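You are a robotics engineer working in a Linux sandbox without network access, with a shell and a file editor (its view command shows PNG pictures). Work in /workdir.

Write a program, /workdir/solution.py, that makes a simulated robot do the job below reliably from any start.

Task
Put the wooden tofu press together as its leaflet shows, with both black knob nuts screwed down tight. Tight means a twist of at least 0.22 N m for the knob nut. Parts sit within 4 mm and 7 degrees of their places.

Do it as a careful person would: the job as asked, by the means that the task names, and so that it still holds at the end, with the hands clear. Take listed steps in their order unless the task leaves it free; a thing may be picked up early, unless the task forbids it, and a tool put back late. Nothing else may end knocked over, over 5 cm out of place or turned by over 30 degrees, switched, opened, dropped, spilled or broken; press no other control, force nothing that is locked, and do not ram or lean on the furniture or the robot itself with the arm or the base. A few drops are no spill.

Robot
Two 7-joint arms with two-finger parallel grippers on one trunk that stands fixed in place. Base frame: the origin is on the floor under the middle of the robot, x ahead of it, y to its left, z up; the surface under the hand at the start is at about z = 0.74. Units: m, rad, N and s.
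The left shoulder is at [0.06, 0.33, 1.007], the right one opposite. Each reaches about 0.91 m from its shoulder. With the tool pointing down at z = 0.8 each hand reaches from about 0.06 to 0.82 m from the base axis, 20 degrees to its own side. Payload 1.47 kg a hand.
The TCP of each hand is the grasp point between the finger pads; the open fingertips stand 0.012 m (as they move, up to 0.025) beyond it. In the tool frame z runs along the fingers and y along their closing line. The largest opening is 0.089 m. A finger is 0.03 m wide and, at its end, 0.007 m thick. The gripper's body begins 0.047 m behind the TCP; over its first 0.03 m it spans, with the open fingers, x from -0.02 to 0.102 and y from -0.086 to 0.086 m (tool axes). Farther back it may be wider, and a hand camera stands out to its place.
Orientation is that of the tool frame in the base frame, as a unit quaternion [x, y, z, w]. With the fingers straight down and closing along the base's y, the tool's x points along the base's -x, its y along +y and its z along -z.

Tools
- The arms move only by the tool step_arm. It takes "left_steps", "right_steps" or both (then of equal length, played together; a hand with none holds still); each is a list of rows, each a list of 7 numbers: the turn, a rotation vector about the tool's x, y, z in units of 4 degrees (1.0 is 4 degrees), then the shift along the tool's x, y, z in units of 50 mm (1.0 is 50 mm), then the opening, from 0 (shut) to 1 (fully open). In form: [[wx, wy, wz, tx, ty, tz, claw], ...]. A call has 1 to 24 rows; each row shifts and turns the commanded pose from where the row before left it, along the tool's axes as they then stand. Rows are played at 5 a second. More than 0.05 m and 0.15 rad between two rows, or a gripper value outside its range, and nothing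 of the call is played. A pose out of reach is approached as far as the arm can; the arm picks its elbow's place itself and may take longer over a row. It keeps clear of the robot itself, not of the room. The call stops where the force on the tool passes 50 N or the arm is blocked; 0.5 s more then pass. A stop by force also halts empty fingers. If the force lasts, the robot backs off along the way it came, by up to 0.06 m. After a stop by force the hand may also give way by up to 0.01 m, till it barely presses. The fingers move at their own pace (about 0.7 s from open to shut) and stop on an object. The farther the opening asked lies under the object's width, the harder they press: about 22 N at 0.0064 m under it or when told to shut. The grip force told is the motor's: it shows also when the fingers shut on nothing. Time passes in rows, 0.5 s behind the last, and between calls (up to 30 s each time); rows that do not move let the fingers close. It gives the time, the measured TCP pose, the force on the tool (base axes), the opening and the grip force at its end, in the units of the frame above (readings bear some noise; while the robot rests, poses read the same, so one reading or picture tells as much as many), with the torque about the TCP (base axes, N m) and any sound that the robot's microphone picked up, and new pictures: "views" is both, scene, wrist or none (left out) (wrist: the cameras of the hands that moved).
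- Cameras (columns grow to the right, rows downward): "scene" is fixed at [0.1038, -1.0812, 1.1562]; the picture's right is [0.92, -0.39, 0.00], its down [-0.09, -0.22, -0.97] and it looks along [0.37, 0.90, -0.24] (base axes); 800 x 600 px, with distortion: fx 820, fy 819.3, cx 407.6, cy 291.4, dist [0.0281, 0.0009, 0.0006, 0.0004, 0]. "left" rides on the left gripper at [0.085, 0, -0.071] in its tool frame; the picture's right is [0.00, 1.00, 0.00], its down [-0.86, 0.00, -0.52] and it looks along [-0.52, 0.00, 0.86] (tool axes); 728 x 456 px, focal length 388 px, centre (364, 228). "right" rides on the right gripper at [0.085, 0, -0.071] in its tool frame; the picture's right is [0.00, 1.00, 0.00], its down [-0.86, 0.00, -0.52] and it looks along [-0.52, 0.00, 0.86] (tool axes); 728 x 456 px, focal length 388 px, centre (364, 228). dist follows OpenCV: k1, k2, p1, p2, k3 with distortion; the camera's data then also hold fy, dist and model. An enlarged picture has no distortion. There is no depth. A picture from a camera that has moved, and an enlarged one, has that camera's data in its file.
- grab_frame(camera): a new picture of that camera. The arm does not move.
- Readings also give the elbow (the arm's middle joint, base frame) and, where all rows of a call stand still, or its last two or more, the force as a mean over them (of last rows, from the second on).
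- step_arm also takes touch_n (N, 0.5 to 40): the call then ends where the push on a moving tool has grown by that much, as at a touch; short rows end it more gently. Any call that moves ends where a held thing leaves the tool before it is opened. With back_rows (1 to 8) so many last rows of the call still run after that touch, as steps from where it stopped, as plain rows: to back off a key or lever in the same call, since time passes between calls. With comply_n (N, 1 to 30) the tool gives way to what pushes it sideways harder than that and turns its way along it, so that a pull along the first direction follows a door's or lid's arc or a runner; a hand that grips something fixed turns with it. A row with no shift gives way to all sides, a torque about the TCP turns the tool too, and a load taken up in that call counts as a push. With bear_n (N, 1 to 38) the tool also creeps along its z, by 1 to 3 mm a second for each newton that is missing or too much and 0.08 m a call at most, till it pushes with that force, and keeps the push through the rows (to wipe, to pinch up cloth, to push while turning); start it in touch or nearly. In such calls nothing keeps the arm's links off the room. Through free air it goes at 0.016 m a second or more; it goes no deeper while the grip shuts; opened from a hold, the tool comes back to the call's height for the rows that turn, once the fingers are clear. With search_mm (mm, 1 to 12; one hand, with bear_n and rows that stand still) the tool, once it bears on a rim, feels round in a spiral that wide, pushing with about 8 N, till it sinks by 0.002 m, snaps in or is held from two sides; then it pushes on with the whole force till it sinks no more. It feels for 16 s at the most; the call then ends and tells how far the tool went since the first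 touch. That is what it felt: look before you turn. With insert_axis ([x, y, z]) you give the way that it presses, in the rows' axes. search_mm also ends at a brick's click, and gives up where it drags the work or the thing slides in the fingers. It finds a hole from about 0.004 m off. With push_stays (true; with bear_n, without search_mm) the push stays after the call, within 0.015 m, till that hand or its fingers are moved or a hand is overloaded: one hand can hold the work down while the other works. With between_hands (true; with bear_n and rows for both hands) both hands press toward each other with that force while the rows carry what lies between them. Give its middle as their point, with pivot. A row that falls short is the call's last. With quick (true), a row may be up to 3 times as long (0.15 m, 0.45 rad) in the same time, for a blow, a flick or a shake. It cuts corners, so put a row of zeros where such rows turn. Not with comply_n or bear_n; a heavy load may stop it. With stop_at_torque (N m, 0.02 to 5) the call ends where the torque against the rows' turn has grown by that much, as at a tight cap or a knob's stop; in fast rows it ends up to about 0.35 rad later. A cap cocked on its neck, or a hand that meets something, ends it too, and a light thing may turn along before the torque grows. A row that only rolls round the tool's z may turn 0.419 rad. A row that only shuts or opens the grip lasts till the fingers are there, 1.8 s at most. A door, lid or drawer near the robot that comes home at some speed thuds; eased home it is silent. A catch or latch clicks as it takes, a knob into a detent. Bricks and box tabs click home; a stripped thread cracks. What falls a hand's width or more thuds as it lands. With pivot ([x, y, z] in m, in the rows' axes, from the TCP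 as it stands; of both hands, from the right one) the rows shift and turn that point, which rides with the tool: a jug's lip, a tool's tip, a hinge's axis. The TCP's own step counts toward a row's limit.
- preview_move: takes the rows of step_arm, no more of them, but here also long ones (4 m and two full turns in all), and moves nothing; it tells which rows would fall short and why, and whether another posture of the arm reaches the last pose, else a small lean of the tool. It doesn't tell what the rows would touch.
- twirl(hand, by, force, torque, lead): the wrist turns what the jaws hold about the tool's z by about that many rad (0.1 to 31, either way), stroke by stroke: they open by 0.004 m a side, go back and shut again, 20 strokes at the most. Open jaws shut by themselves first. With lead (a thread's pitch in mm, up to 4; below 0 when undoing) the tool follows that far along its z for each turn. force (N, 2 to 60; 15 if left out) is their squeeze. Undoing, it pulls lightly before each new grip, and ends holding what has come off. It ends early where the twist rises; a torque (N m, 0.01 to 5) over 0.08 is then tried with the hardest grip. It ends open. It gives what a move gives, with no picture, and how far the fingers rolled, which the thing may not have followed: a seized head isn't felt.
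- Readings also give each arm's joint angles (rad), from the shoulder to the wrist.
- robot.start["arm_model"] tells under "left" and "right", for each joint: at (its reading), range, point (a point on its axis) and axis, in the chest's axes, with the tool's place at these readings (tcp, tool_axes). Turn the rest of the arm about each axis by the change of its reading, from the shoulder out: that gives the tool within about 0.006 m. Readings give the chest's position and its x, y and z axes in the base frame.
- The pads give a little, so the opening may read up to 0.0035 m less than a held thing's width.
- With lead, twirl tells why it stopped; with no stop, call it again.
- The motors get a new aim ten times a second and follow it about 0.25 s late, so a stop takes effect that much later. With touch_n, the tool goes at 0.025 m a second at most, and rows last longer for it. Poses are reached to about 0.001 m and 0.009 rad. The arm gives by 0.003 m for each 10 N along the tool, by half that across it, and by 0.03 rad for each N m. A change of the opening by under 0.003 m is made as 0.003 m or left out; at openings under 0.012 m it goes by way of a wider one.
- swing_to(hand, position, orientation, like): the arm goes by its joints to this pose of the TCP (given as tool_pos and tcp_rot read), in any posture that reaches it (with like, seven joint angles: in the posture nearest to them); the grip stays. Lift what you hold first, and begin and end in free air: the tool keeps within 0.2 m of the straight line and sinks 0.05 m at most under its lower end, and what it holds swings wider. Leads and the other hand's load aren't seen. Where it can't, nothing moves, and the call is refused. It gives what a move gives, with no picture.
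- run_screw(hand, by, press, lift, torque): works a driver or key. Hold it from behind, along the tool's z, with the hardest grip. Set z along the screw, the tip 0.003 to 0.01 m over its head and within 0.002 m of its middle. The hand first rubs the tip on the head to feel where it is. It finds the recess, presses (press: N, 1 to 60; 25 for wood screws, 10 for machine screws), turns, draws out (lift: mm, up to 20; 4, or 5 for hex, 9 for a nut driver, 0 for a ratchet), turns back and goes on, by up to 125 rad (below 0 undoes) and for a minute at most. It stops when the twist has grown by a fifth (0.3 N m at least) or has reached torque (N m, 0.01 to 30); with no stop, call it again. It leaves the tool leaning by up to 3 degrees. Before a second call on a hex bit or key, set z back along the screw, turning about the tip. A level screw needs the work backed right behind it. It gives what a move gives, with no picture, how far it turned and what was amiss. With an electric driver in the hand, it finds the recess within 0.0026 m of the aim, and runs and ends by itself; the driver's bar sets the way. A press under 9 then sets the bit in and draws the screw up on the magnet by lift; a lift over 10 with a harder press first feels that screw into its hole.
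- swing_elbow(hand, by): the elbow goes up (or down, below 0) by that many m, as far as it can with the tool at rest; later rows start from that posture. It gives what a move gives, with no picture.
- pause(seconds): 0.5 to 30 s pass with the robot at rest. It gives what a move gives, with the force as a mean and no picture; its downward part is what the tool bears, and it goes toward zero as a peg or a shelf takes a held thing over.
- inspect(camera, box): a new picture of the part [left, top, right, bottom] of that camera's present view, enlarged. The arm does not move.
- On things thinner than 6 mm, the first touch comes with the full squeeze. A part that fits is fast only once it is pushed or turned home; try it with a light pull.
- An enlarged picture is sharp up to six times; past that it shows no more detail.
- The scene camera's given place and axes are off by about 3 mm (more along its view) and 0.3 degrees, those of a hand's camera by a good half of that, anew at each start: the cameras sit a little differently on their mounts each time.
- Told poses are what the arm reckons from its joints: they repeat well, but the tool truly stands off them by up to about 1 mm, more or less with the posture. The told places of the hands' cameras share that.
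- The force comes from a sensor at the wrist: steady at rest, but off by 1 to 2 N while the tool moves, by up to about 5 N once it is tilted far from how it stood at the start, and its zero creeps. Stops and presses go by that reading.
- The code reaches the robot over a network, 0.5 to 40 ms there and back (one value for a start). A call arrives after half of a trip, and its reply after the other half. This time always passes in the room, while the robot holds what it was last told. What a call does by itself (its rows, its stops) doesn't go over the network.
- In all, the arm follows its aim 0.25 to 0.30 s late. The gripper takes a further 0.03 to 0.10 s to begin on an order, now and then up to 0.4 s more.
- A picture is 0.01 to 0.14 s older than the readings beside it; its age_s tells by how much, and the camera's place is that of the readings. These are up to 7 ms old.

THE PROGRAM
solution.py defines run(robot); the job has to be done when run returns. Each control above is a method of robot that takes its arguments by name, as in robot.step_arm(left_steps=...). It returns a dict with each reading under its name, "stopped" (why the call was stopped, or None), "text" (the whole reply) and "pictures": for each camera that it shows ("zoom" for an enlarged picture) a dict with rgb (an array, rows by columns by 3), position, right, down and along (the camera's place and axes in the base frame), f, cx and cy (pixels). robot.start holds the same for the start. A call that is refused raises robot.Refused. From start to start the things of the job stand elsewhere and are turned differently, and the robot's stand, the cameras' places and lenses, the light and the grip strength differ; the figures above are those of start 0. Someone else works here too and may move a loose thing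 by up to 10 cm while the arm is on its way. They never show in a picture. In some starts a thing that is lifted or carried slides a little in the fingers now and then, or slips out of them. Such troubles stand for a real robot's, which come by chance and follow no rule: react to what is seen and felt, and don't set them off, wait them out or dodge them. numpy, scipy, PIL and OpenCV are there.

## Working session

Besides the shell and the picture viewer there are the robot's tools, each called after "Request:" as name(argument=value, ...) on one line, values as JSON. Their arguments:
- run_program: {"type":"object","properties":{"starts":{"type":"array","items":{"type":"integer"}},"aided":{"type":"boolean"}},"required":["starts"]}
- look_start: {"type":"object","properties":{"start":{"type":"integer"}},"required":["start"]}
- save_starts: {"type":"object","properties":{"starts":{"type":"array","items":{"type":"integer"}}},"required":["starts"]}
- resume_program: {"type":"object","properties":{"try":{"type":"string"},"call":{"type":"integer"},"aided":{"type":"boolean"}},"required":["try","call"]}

Start 0 reads:
time_s: 0.0
left_tool_pos: [0.4308, 0.1689, 1.0506]
left_tcp_rot: [-0.001, 1.0, 0.0, 0.0]
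left_force: [0.0, 0.0, 0.0]
left_ft_torque: [0.0, 0.0, 0.0]
left_finger_gap: 0.0887
left_finger_force: 0.0
left_joint angles: [0.693, -0.262, -0.248, 2.065, -0.066, 1.333, -2.672]
left_elbow: [0.047, 0.3569, 1.303]
right_tool_pos: [0.4175, -0.1994, 1.0128]
right_tcp_rot: [0.0, 1.0, -0.001, -0.001]
right_force: [0.0, 0.0, 0.0]
right_ft_torque: [0.0, 0.0, 0.0]
right_finger_gap: 0.0887
right_finger_force: 0.1
right_joint angles: [1.398, -0.545, -0.86, 2.218, -0.417, 1.323, -2.417]
right_elbow: [0.078, -0.458, 1.2751]
chest position: [-0.0, -0.0001, 1.007]
chest axes: [[1.0, 0.0004, 0.0], [-0.0004, 1.0, 0.0], [0.0, 0.0, 1.0]]
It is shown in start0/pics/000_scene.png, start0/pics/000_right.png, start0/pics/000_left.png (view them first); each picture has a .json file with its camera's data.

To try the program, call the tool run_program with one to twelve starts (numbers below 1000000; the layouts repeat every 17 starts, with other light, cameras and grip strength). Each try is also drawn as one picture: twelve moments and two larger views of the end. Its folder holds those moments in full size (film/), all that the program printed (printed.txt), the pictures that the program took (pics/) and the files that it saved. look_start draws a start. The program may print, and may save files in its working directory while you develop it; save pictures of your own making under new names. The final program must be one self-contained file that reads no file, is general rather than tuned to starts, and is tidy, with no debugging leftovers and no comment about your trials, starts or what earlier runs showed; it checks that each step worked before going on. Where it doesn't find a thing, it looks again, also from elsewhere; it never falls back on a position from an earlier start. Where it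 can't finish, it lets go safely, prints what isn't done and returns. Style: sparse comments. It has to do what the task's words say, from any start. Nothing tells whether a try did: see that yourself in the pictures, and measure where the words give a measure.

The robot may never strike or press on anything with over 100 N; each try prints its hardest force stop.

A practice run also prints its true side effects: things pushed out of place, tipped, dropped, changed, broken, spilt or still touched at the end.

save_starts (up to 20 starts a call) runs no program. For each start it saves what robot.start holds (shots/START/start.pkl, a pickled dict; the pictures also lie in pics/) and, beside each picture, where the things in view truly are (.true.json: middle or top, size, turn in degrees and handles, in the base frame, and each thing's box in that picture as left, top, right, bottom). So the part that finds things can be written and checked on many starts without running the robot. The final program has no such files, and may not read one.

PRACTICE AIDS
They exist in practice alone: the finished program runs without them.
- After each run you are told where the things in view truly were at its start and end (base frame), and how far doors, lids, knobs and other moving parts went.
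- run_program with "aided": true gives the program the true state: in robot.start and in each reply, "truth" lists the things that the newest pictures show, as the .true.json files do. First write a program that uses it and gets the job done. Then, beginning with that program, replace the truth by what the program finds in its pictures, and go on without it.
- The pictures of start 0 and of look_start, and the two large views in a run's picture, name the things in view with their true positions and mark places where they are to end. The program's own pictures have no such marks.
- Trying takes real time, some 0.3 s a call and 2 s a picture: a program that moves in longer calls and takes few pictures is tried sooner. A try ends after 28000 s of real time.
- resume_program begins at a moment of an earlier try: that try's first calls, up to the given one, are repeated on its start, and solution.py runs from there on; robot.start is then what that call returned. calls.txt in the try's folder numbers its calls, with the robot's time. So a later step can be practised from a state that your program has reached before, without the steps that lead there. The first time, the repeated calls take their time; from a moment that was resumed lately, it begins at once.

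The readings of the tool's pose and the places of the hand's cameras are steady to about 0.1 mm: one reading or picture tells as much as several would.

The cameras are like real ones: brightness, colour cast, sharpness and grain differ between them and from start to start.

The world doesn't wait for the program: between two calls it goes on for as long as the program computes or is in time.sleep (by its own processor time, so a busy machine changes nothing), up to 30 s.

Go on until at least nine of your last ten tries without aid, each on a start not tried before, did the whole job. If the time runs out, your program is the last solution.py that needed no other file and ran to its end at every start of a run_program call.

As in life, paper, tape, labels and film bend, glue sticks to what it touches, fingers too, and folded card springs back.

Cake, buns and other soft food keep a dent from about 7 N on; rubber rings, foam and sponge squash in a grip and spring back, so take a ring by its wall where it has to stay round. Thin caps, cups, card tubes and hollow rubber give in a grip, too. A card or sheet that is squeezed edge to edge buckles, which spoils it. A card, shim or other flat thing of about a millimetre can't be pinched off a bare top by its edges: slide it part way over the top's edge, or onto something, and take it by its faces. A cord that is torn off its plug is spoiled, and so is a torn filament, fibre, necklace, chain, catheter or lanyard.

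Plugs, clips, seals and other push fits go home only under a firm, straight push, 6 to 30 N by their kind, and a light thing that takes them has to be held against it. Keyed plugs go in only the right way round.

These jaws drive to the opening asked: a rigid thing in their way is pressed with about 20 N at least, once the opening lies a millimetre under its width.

```bash
cd /workdir; ls -laR . | head -50; cat start0/pics/*.json; nproc; free -g; python3 -c "import cv2, scipy, numpy; print(cv2.__version__, scipy.__version__, numpy.__version__)"; pip list 2>/dev/null
```

```text
.:
total 16
drwxr-xr-x  4 agent agent 4096 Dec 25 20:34 .
drwxr-xr-x 22 root  root  4096 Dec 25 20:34 ..
drwxr-xr-x  2 agent agent 4096 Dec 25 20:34 pics
drwxr-xr-x  3 agent agent 4096 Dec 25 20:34 start0

./pics:
total 8
drwxr-xr-x 2 agent agent 4096 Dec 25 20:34 .
drwxr-xr-x 4 agent agent 4096 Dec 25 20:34 ..

./start0:
total 12
drwxr-xr-x 3 agent agent 4096 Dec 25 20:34 .
drwxr-xr-x 4 agent agent 4096 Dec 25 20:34 ..
drwxr-xr-x 2 agent agent 4096 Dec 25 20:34 pics

./start0/pics:
total 1524
drwxr-xr-x 2 agent agent   4096 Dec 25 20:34 .
drwxr-xr-x 3 agent agent   4096 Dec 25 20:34 ..
-rw-r--r-- 1 agent agent    196 Jan  1  1970 000_left.json
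-rw-r--r-- 1 agent agent 525216 Jan  1  1970 000_left.png
-rw-r--r-- 1 agent agent    195 Jan  1  1970 000_right.json
-rw-r--r-- 1 agent agent 412524 Jan  1  1970 000_right.png
-rw-r--r-- 1 agent agent    275 Jan  1  1970 000_scene.json
-rw-r--r-- 1 agent agent 597009 Jan  1  1970 000_scene.png
{"position": [0.3456, 0.1699, 1.1222], "right": [-0.0011, 1.0, -0.0002], "down": [0.8562, 0.0011, 0.5167], "along": [0.5167, 0.0004, -0.8562], "f": 388.4, "cx": 364.0, "cy": 228.0, "age_s": 0.042}{"position": [0.332, -0.1999, 1.083], "right": [0.0002, 1.0, -0.0017], "down": [0.8564, 0.0006, 0.5164], "along": [0.5164, -0.0015, -0.8564], "f": 388.4, "cx": 364.0, "cy": 228.0, "age_s": 0.023}{"position": [0.1038, -1.0812, 1.1562], "right": [0.9227, -0.3856, 0.0], "down": [-0.0918, -0.2196, -0.9713], "along": [0.3745, 0.8961, -0.238], "f": 820.0, "cx": 407.6, "cy": 291.4, "fy": 819.3, "dist": [0.0281, 0.0009, 0.0006, 0.0004, 0], "model": "radial", "age_s": 0.036}2
               total        used        free      shared  buff/cache   available
Mem:               3           0           3           0           0           3
Swap:              0           0           0
4.12.0 1.16.1 2.3.5
```

View /workdir/start0/pics/000_scene.png

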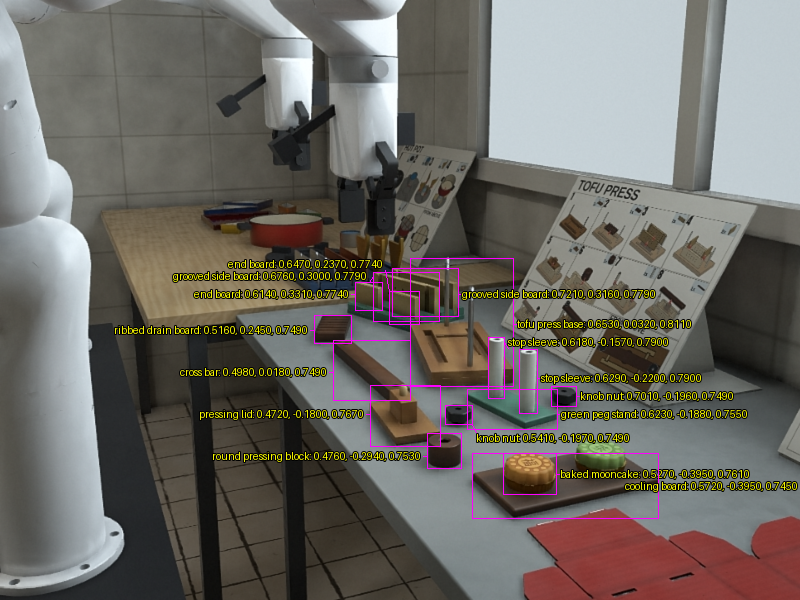

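View /workdir/start0/pics/000_right.png

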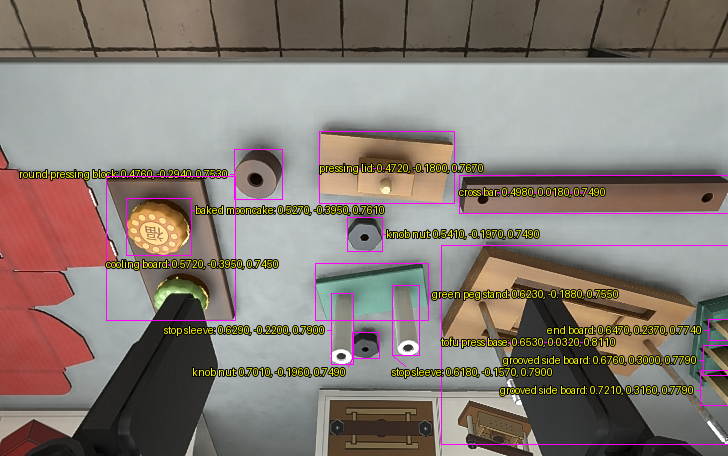

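View /workdir/start0/pics/000_left.png

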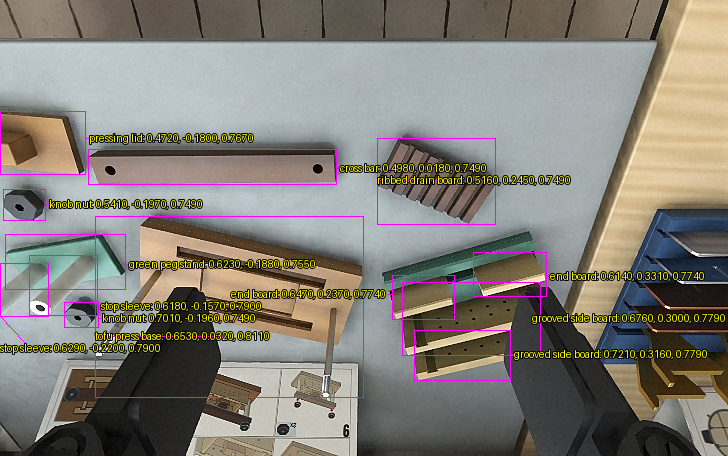

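Request:
save_starts(starts=[0,1,2,3,4,5,6,7,8,9,10,11,12,13,14,15,16])

```text
shots/0: start.pkl, pics/000_scene.true.json, pics/000_right.true.json, pics/000_left.true.json
shots/1: start.pkl, pics/000_scene.true.json, pics/000_right.true.json, pics/000_left.true.json
shots/2: start.pkl, pics/000_scene.true.json, pics/000_right.true.json, pics/000_left.true.json
shots/3: start.pkl, pics/000_scene.true.json, pics/000_right.true.json, pics/000_left.true.json
shots/4: start.pkl, pics/000_scene.true.json, pics/000_right.true.json, pics/000_left.true.json
shots/5: start.pkl, pics/000_scene.true.json, pics/000_right.true.json, pics/000_left.true.json
shots/6: start.pkl, pics/000_scene.true.json, pics/000_right.true.json, pics/000_left.true.json
shots/7: start.pkl, pics/000_scene.true.json, pics/000_right.true.json, pics/000_left.true.json
shots/8: start.pkl, pics/000_scene.true.json, pics/000_right.true.json, pics/000_left.true.json
shots/9: start.pkl, pics/000_scene.true.json, pics/000_right.true.json, pics/000_left.true.json
shots/10: start.pkl, pics/000_scene.true.json, pics/000_right.true.json, pics/000_left.true.json
shots/11: start.pkl, pics/000_scene.true.json, pics/000_right.true.json, pics/000_left.true.json
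shots/12: start.pkl, pics/000_scene.true.json, pics/000_right.true.json, pics/000_left.true.json
shots/13: start.pkl, pics/000_scene.true.json, pics/000_right.true.json, pics/000_left.true.json
shots/14: start.pkl, pics/000_scene.true.json, pics/000_right.true.json, pics/000_left.true.json
shots/15: start.pkl, pics/000_scene.true.json, pics/000_right.true.json, pics/000_left.true.json
shots/16: start.pkl, pics/000_scene.true.json, pics/000_right.true.json, pics/000_left.true.json
```

```bash
cd /workdir; cat > solution.py <<'EOF'
import numpy as np
from PIL import Image
def run(robot):
    print(robot.start.keys())
    for k,v in robot.start.items():
        if k not in ('pictures',): print(k, v)
    print([m for m in dir(robot) if not m.startswith('_')])
    boxes=[[490,160,790,400],[530,170,660,270],[640,185,770,285],[510,240,640,340],[610,260,740,360],[570,310,700,405],[300,240,560,430]]
    for i,b in enumerate(boxes):
        r=robot.inspect(camera='scene',box=b)
        print(r['text'])
        print({k:(v if k!='rgb' else v.shape) for k,v in r['pictures']['zoom'].items()})
EOF
```

```text
(no output)
```

Request:
run_program(starts=[0], aided=true)

```text
start 0: the program ran to its end; ended at 0 s after 7 calls; force stops 0; side effects: none; picture: runs/002_start0/film.png
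truly, at the start (base frame, m): tofu press base middle [0.653, 0.032, 0.811], turned -106.0 degrees; ribbed drain board middle [0.516, 0.245, 0.749], turned 66.0 degrees; grooved side board middle [0.676, 0.3, 0.779], turned -70.0 degrees; end board middle [0.647, 0.237, 0.774], turned -70.0 degrees; grooved side board middle [0.721, 0.316, 0.779], turned -70.0 degrees; end board middle [0.614, 0.331, 0.774], turned -70.0 degrees; pressing lid middle [0.472, -0.18, 0.767], turned -95.0 degrees; round pressing block middle [0.476, -0.294, 0.753], turned 168.0 degrees; stop sleeve middle [0.618, -0.157, 0.79], turned 101.0 degrees; stop sleeve middle [0.629, -0.22, 0.79], turned 101.0 degrees; cross bar middle [0.498, 0.018, 0.749], turned -90.0 degrees; knob nut middle [0.701, -0.196, 0.749], turned 103.0 degrees; knob nut middle [0.541, -0.197, 0.749], turned -5.0 degrees; baked mooncake middle [0.527, -0.395, 0.761], turned -100.0 degrees; green peg stand middle [0.623, -0.188, 0.755], turned -79.0 degrees; cooling board middle [0.572, -0.395, 0.745], turned -90.0 degrees
truly, at the end (base frame, m): tofu press base middle [0.653, 0.032, 0.811], turned -106.0 degrees; ribbed drain board middle [0.516, 0.245, 0.749], turned 66.0 degrees; grooved side board middle [0.676, 0.3, 0.779], turned -70.0 degrees; end board middle [0.647, 0.237, 0.774], turned -70.0 degrees; grooved side board middle [0.721, 0.316, 0.779], turned -70.0 degrees; end board middle [0.614, 0.331, 0.774], turned -70.0 degrees; pressing lid middle [0.472, -0.18, 0.767], turned -95.0 degrees; round pressing block middle [0.476, -0.294, 0.753], turned 168.0 degrees; stop sleeve middle [0.618, -0.157, 0.79], turned 101.0 degrees; stop sleeve middle [0.629, -0.22, 0.79], turned 101.0 degrees; cross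 bar middle [0.498, 0.018, 0.749], turned -90.0 degrees; knob nut middle [0.701, -0.196, 0.749], turned 103.0 degrees; knob nut middle [0.541, -0.197, 0.749], turned -5.0 degrees; baked mooncake middle [0.527, -0.395, 0.761], turned -100.0 degrees; green peg stand middle [0.623, -0.188, 0.755], turned -79.0 degrees; cooling board middle [0.572, -0.395, 0.745], turned -90.0 degrees
2, 0.0], [-0.0892, -0.5106, 0.8552], [-0.5308, 0.7509, 0.393], [0.7262, 0.642, -0.2459], [-0.6624, 0.7492, -0.0002], [-0.0009, -0.0011, -1.0]], 'slides': [False, False, False, False, False, False, False], 'tcp': [0.4174, -0.1997, 0.0059], 'tool_axes': [[-1.0, 0.0008, 0.0009], [0.0008, 1.0, -0.0011], [-0.0009, -0.0011, -1.0]]}}
['Refused', 'start']
2.51 times; it has an f, cx and cy of its own
{'position': array([ 0.1038, -1.0812,  1.1562]), 'right': array([ 0.9227, -0.3856,  0.    ]), 'down': array([-0.0918, -0.2196, -0.9713]), 'along': array([ 0.3745,  0.8961, -0.238 ]), 'f': 2055.7, 'cx': -179.5, 'cy': 329.3, 'age_s': 0.042, 'rgb': (602, 800, 3)}
6.02 times; it has an f, cx and cy of its own
{'position': array([ 0.1038, -1.0812,  1.1562]), 'right': array([ 0.9227, -0.3856,  0.    ]), 'down': array([-0.0918, -0.2196, -0.9713]), 'along': array([ 0.3745,  0.8961, -0.238 ]), 'f': 4934.6, 'cx': -725.1, 'cy': 730.1, 'age_s': 0.026, 'rgb': (602, 800, 3)}
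6.03 times; it has an f, cx and cy of its own
{'position': array([ 0.1038, -1.0812,  1.1562]), 'right': array([ 0.9227, -0.3856,  0.    ]), 'down': array([-0.0918, -0.2196, -0.9713]), 'along': array([ 0.3745,  0.8961, -0.238 ]), 'f': 4942.8, 'cx': -1384.3, 'cy': 640.3, 'age_s': 0.02, 'rgb': (602, 800, 3)}
6.01 times; it has an f, cx and cy of its own
{'position': array([ 0.1038, -1.0812,  1.1562]), 'right': array([ 0.9227, -0.3856,  0.    ]), 'down': array([-0.0918, -0.2196, -0.9713]), 'along': array([ 0.3745,  0.8961, -0.238 ]), 'f': 4930.6, 'cx': -604.5, 'cy': 309.1, 'age_s': 0.026, 'rgb': (602, 800, 3)}
6.03 times; it has an f, cx and cy of its own
{'position': array([ 0.1038, -1.0812,  1.1562]), 'right': array([ 0.9227, -0.3856,  0.    ]), 'down': array([-0.0918, -0.2196, -0.9713]), 'along': array([ 0.3745,  0.8961, -0.238 ]), 'f': 4942.8, 'cx': -1205.4, 'cy': 189.0, 'age_s': 0.043, 'rgb': (602, 800, 3)}
6.19 times; it has an f, cx and cy of its own
{'position': array([ 0.1038, -1.0812,  1.1562]), 'right': array([ 0.9227, -0.3856,  0.    ]), 'down': array([-0.0918, -0.2196, -0.9713]), 'along': array([ 0.3745,  0.8961, -0.238 ]), 'f': 5077.7, 'cx': -1003.5, 'cy': -107.7, 'age_s': 0.037, 'rgb': (602, 800, 3)}
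3.08 times; it has an f, cx and cy of its own
{'position': array([ 0.1038, -1.0812,  1.1562]), 'right': array([ 0.9227, -0.3856,  0.    ]), 'down': array([-0.0918, -0.2196, -0.9713]), 'along': array([ 0.3745,  0.8961, -0.238 ]), 'f': 2525.1, 'cx': 331.1, 'cy': 166.6, 'age_s': 0.02, 'rgb': (602, 800, 3)}
```

```bash
cd /workdir; ls -R runs; cat runs/002_start0/printed.txt | head -c 9000; cat shots/0/pics/000_scene.true.json
```

```text
runs:
002_start0

runs/002_start0:
calls.txt
film
film.png
pics
printed.txt
solution.py

runs/002_start0/film:
00_0s.png
01_0s.png
02_0s.png
03_0s.png
04_0s.png
05_0s.png
06_0s.png
07_0s.png
08_0s.png
09_0s.png
10_0s.png
11_0s.png

runs/002_start0/pics:
000_left.json
000_left.png
000_right.json
000_right.png
000_scene.json
000_scene.png
001_zoom.json
001_zoom.png
002_zoom.json
002_zoom.png
003_zoom.json
003_zoom.png
004_zoom.json
004_zoom.png
005_zoom.json
005_zoom.png
006_zoom.json
006_zoom.png
007_zoom.json
007_zoom.png
dict_keys(['stopped', 'text', 'time_s', 'left_tool_pos', 'left_tcp_rot', 'left_force', 'left_ft_torque', 'left_finger_gap', 'left_finger_force', 'left_joint angles', 'left_elbow', 'right_tool_pos', 'right_tcp_rot', 'right_force', 'right_ft_torque', 'right_finger_gap', 'right_finger_force', 'right_joint angles', 'right_elbow', 'chest position', 'chest axes', 'truth', 'pictures', 'arm_model'])
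stopped None
text time_s: 0.0
left_tool_pos: [0.4308, 0.1689, 1.0506]
left_tcp_rot: [-0.001, 1.0, 0.0, 0.0]
left_force: [0.0, 0.0, 0.0]
left_ft_torque: [0.0, 0.0, 0.0]
left_finger_gap: 0.0887
left_finger_force: 0.0
left_joint angles: [0.693, -0.262, -0.248, 2.065, -0.066, 1.333, -2.672]
left_elbow: [0.047, 0.3569, 1.303]
right_tool_pos: [0.4175, -0.1994, 1.0128]
right_tcp_rot: [0.0, 1.0, -0.001, -0.001]
right_force: [0.0, 0.0, 0.0]
right_ft_torque: [0.0, 0.0, 0.0]
right_finger_gap: 0.0887
right_finger_force: 0.1
right_joint angles: [1.398, -0.545, -0.86, 2.218, -0.417, 1.323, -2.417]
right_elbow: [0.078, -0.458, 1.2751]
chest position: [-0.0, -0.0001, 1.007]
chest axes: [[1.0, 0.0004, 0.0], [-0.0004, 1.0, 0.0], [0.0, 0.0, 1.0]]
time_s 0.0
left_tool_pos [0.4308, 0.1689, 1.0506]
left_tcp_rot [-0.001, 1.0, 0.0, 0.0]
left_force [0.0, 0.0, 0.0]
left_ft_torque [0.0, 0.0, 0.0]
left_finger_gap 0.0887
left_finger_force 0.0
left_joint angles [0.693, -0.262, -0.248, 2.065, -0.066, 1.333, -2.672]
left_elbow [0.047, 0.3569, 1.303]
right_tool_pos [0.4175, -0.1994, 1.0128]
right_tcp_rot [0.0, 1.0, -0.001, -0.001]
right_force [0.0, 0.0, 0.0]
right_ft_torque [0.0, 0.0, 0.0]
right_finger_gap 0.0887
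right_finger_force 0.1
right_joint angles [1.398, -0.545, -0.86, 2.218, -0.417, 1.323, -2.417]
right_elbow [0.078, -0.458, 1.2751]
chest position [-0.0, -0.0001, 1.007]
chest axes [[1.0, 0.0004, 0.0], [-0.0004, 1.0, 0.0], [0.0, 0.0, 1.0]]
truth [{'name': 'tofu press base', 'centre': [0.653, 0.032, 0.811], 'size': [0.25, 0.12, 0.143], 'yaw': -106.0, 'tilt': 0, 'foot_top_z': [0.74, 0.883]}, {'name': 'ribbed drain board', 'centre': [0.516, 0.245, 0.749], 'size': [0.111, 0.051, 0.018], 'yaw': 66.0, 'tilt': 0, 'foot_top_z': [0.74, 0.758]}, {'name': 'grooved side board', 'centre': [0.676, 0.3, 0.779], 'size': [0.17, 0.012, 0.062], 'yaw': -70.0, 'tilt': 0, 'foot_top_z': [0.748, 0.81]}, {'name': 'end board', 'centre': [0.647, 0.237, 0.774], 'size': [0.067, 0.01, 0.052], 'yaw': -70.0, 'tilt': 0, 'foot_top_z': [0.748, 0.8]}, {'name': 'grooved side board', 'centre': [0.721, 0.316, 0.779], 'size': [0.17, 0.012, 0.062], 'yaw': -70.0, 'tilt': 0, 'foot_top_z': [0.748, 0.81]}, {'name': 'end board', 'centre': [0.614, 0.331, 0.774], 'size': [0.067, 0.01, 0.052], 'yaw': -70.0, 'tilt': 0, 'foot_top_z': [0.748, 0.8]}, {'name': 'pressing lid', 'centre': [0.472, -0.18, 0.767], 'size': [0.117, 0.057, 0.054], 'yaw': -95.0, 'tilt': 0, 'foot_top_z': [0.74, 0.794]}, {'name': 'round pressing block', 'centre': [0.476, -0.294, 0.753], 'size': [0.038, 0.038, 0.026], 'yaw': 168.0, 'tilt': 0, 'foot_top_z': [0.74, 0.766]}, {'name': 'stop sleeve', 'centre': [0.618, -0.157, 0.79], 'size': [0.02, 0.02, 0.081], 'yaw': 101.0, 'tilt': 0, 'foot_top_z': [0.75, 0.831]}, {'name': 'stop sleeve', 'centre': [0.629, -0.22, 0.79], 'size': [0.02, 0.02, 0.081], 'yaw': 101.0, 'tilt': 0, 'foot_top_z': [0.75, 0.831]}, {'name': 'cross bar', 'centre': [0.498, 0.018, 0.749], 'size': [0.244, 0.03, 0.018], 'yaw': -90.0, 'tilt': 0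, 'foot_top_z': [0.74, 0.758]}, {'name': 'knob nut', 'centre': [0.701, -0.196, 0.749], 'size': [0.034, 0.034, 0.018], 'yaw': 103.0, 'tilt': 0, 'foot_top_z': [0.74, 0.758]}, {'name': 'knob nut', 'centre': [0.541, -0.197, 0.749], 'size': [0.034, 0.034, 0.018], 'yaw': -5.0, 'tilt': 0, 'foot_top_z': [0.74, 0.758]}, {'name': 'baked mooncake', 'centre': [0.527, -0.395, 0.761], 'size': [0.054, 0.054, 0.023], 'yaw': -100.0, 'tilt': 0, 'foot_top_z': [0.75, 0.773]}, {'name': 'green peg stand', 'centre': [0.623, -0.188, 0.755], 'size': [0.12, 0.056, 0.03], 'yaw': -79.0, 'tilt': 0, 'foot_top_z': [0.74, 0.77]}, {'name': 'cooling board', 'centre': [0.572, -0.395, 0.745], 'size': [0.09, 0.18, 0.01], 'yaw': -90.0, 'tilt': 0, 'foot_top_z': [0.74, 0.75]}]
arm_model {'left': {'at': [0.69272, -0.26232, -0.24819, 2.06455, -0.06615, 1.33273, -2.67262], 'range': [[-3.05433, 3.05433], [-2.02458, 2.05949], [-3.05433, 3.05433], [-0.05236, 3.15905], [-3.05433, 3.05433], [-1.65806, 3.10669], [-3.05433, 3.05433]], 'point': [[0.06, 0.33, 0.0], [0.06, 0.33, 0.0], [0.0015, 0.3785, 0.283], [0.0476, 0.3571, 0.2962], [0.3632, 0.2032, 0.2904], [0.3632, 0.2032, 0.2904], [0.4309, 0.1689, 0.1933]], 'axis': [[0.0, 0.0, -1.0], [0.6386, 0.7695, 0.0], [0.1996, -0.1657, -0.9658], [0.4365, 0.8974, -0.0637], [-0.8671, 0.4385, 0.2363], [0.4514, 0.8923, 0.0004], [0.0003, -0.0006, 1.0]], 'slides': [False, False, False, False, False, False, False], 'tcp': [0.4309, 0.169, 0.0435], 'tool_axes': [[-1.0, -0.0005, 0.0003], [-0.0005, 1.0, 0.0006], [-0.0003, 0.0006, -1.0]]}, 'right': {'at': [1.39783, -0.54489, -0.86062, 2.21779, -0.41766, 1.32383, -2.41676], 'range': [[-3.05433, 3.05433], [-2.02458, 2.05949], [-3.05433, 3.05433], [-0.05236, 3.15905], [-3.05433, 3.05433], [-1.65806, 3.10669], [-3.05433, 3.05433]], 'point': [[0.06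, -0.33, 0.0], [0.06, -0.33, 0.0], [0.0339, -0.4796, 0.2506], [0.0781, -0.4576, 0.2683], [0.3607, -0.2497, 0.2528], [0.3607, -0.2497, 0.2528], [0.4176, -0.1995, 0.1557]], 'axis': [[0.0, 0.0, 1.0], [-0.9851, 0.172, 0.0], [-0.0892, -0.5106, 0.8552], [-0.5308, 0.7509, 0.393], [0.7262, 0.642, -0.2459], [-0.6624, 0.7492, -0.0002], [-0.0009, -0.0011, -1.0]], 'slides': [False, False, False, False, False, False, False], 'tcp': [0.4174, -0.1997, 0.0059], 'tool_axes': [[-1.0, 0.0008, 0.0009], [0.0008, 1.0, -0.0011], [-0.0009, -0.0011, -1.0]]}}
['Refused', 'start']
2.51 times; it has an f, cx and cy of its own
{'position': array([ 0.1038, -1.0812,  1.1562]), 'right': array([ 0.9227, -0.3856,  0.    ]), 'down': array([-0.0918, -0.2196, -0.9713]), 'along': array([ 0.3745,  0.8961, -0.238 ]), 'f': 2055.7, 'cx': -179.5, 'cy': 329.3, 'age_s': 0.042, 'rgb': (602, 800, 3)}
6.02 times; it has an f, cx and cy of its own
{'position': array([ 0.1038, -1.0812,  1.1562]), 'right': array([ 0.9227, -0.3856,  0.    ]), 'down': array([-0.0918, -0.2196, -0.9713]), 'along': array([ 0.3745,  0.8961, -0.238 ]), 'f': 4934.6, 'cx': -725.1, 'cy': 730.1, 'age_s': 0.026, 'rgb': (602, 800, 3)}
6.03 times; it has an f, cx and cy of its own
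{'position': array([ 0.1038, -1.0812,  1.1562]), 'right': array([ 0.9227, -0.3856,  0.    ]), 'down': array([-0.0918, -0.2196, -0.9713]), 'along': array([ 0.3745,  0.8961, -0.238 ]), 'f': 4942.8, 'cx': -1384.3, 'cy': 640.3, 'age_s': 0.02, 'rgb': (602, 800, 3)}
6.01 times; it has an f, cx and cy of its own
{'position': array([ 0.1038, -1.0812,  1.1562]), 'right': array([ 0.9227, -0.3856,  0.    ]), 'down': array([-0.0918, -0.2196, -0.9713]), 'along': array([ 0.3745,  0.8961, -0.238 ]), 'f': 4930.6, 'cx': -604.5, 'cy': 309.1, 'age_s': 0.026, 'rgb': (602, 800, 3)}
6.03 times; it has an f, cx and cy of its own
{'position': array([ 0.1038, -1.0812,  1.1562]), 'right': array([ 0.9227, -0.3856,  0.    ]), 'down': array([-0.0918, -0.2196, -0.9713]), 'along': array([ 0.3745,  0.8961, -0.238 ]), 'f': 4942.8, 'cx': -1205.4, 'cy': 189.0, 'age_s': 0.043, 'rgb': (602, 800, 3)}
6.19 times; it has an f, cx and cy of its own
{'position': array([ 0.1038, -1.0812,  1.1562]), 'right': array([ 0.9227, -0.3856,  0.    ]), 'down': array([-0.0918, -0.2196, -0.9713]), 'along': array([ 0.3745,  0.8961, -0.238 ]), 'f': 5077.7, 'cx': -1003.5, 'cy': -107.7, 'age_s': 0.037, 'rgb': (602, 800, 3)}
3.08 times; it has an f, cx and cy of its own
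{'position': array([ 0.1038, -1.0812,  1.1562]), 'right': array([ 0.9227, -0.3856,  0.    ]), 'down': array([-0.0918, -0.2196, -0.9713]), 'along': array([ 0.3745,  0.8961, -0.238 ]), 'f': 2525.1, 'cx': 331.1, 'cy': 166.6, 'age_s': 0.02, 'rgb': (602, 800, 3)}
{"time_s": 0.0, "things": [{"name": "tofu press base", "centre": [0.653, 0.032, 0.811], "size": [0.25, 0.12, 0.143], "yaw": -106.0, "tilt": 0, "foot_top_z": [0.74, 0.883], "box": [410, 258, 513, 386]}, {"name": "ribbed drain board", "centre": [0.516, 0.245, 0.749], "size": [0.111, 0.051, 0.018], "yaw": 66.0, "tilt": 0, "foot_top_z": [0.74, 0.758], "box": [314, 315, 351, 343]}, {"name": "grooved side board", "centre": [0.676, 0.3, 0.779], "size": [0.17, 0.012, 0.062], "yaw": -70.0, "tilt": 0, "foot_top_z": [0.748, 0.81], "box": [373, 272, 439, 321]}, {"name": "end board", "centre": [0.647, 0.237, 0.774], "size": [0.067, 0.01, 0.052], "yaw": -70.0, "tilt": 0, "foot_top_z": [0.748, 0.8], "box": [389, 291, 419, 324]}, {"name": "grooved side board", "centre": [0.721, 0.316, 0.779], "size": [0.17, 0.012, 0.062], "yaw": -70.0, "tilt": 0, "foot_top_z": [0.748, 0.81], "box": [392, 268, 458, 316]}, {"name": "end board", "centre": [0.614, 0.331, 0.774], "size": [0.067, 0.01, 0.052], "yaw": -70.0, "tilt": 0, "foot_top_z": [0.748, 0.8], "box": [355, 282, 382, 310]}, {"name": "pressing lid", "centre": [0.472, -0.18, 0.767], "size": [0.117, 0.057, 0.054], "yaw": -95.0, "tilt": 0, "foot_top_z": [0.74, 0.794], "box": [370, 385, 440, 446]}, {"name": "round pressing block", "centre": [0.476, -0.294, 0.753], "size": [0.038, 0.038, 0.026], "yaw": 168.0, "tilt": 0, "foot_top_z": [0.74, 0.766], "box": [427, 433, 461, 468]}, {"name": "stop sleeve", "centre": [0.618, -0.157, 0.79], "size": [0.02, 0.02, 0.081], "yaw": 101.0, "tilt": 0, "foot_top_z":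 [0.75, 0.831], "box": [488, 337, 504, 398]}, {"name": "stop sleeve", "centre": [0.629, -0.22, 0.79], "size": [0.02, 0.02, 0.081], "yaw": 101.0, "tilt": 0, "foot_top_z": [0.75, 0.831], "box": [519, 349, 537, 413]}, {"name": "cross bar", "centre": [0.498, 0.018, 0.749], "size": [0.244, 0.03, 0.018], "yaw": -90.0, "tilt": 0, "foot_top_z": [0.74, 0.758], "box": [333, 340, 410, 400]}, {"name": "knob nut", "centre": [0.701, -0.196, 0.749], "size": [0.034, 0.034, 0.018], "yaw": 103.0, "tilt": 0, "foot_top_z": [0.74, 0.758], "box": [551, 386, 576, 406]}, {"name": "knob nut", "centre": [0.541, -0.197, 0.749], "size": [0.034, 0.034, 0.018], "yaw": -5.0, "tilt": 0, "foot_top_z": [0.74, 0.758], "box": [445, 405, 472, 424]}, {"name": "baked mooncake", "centre": [0.527, -0.395, 0.761], "size": [0.054, 0.054, 0.023], "yaw": -100.0, "tilt": 0, "foot_top_z": [0.75, 0.773], "box": [503, 453, 556, 494]}, {"name": "green peg stand", "centre": [0.623, -0.188, 0.755], "size": [0.12, 0.056, 0.03], "yaw": -79.0, "tilt": 0, "foot_top_z": [0.74, 0.77], "box": [467, 389, 557, 429]}, {"name": "cooling board", "centre": [0.572, -0.395, 0.745], "size": [0.09, 0.18, 0.01], "yaw": -90.0, "tilt": 0, "foot_top_z": [0.74, 0.75], "box": [472, 453, 658, 518]}]}
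```

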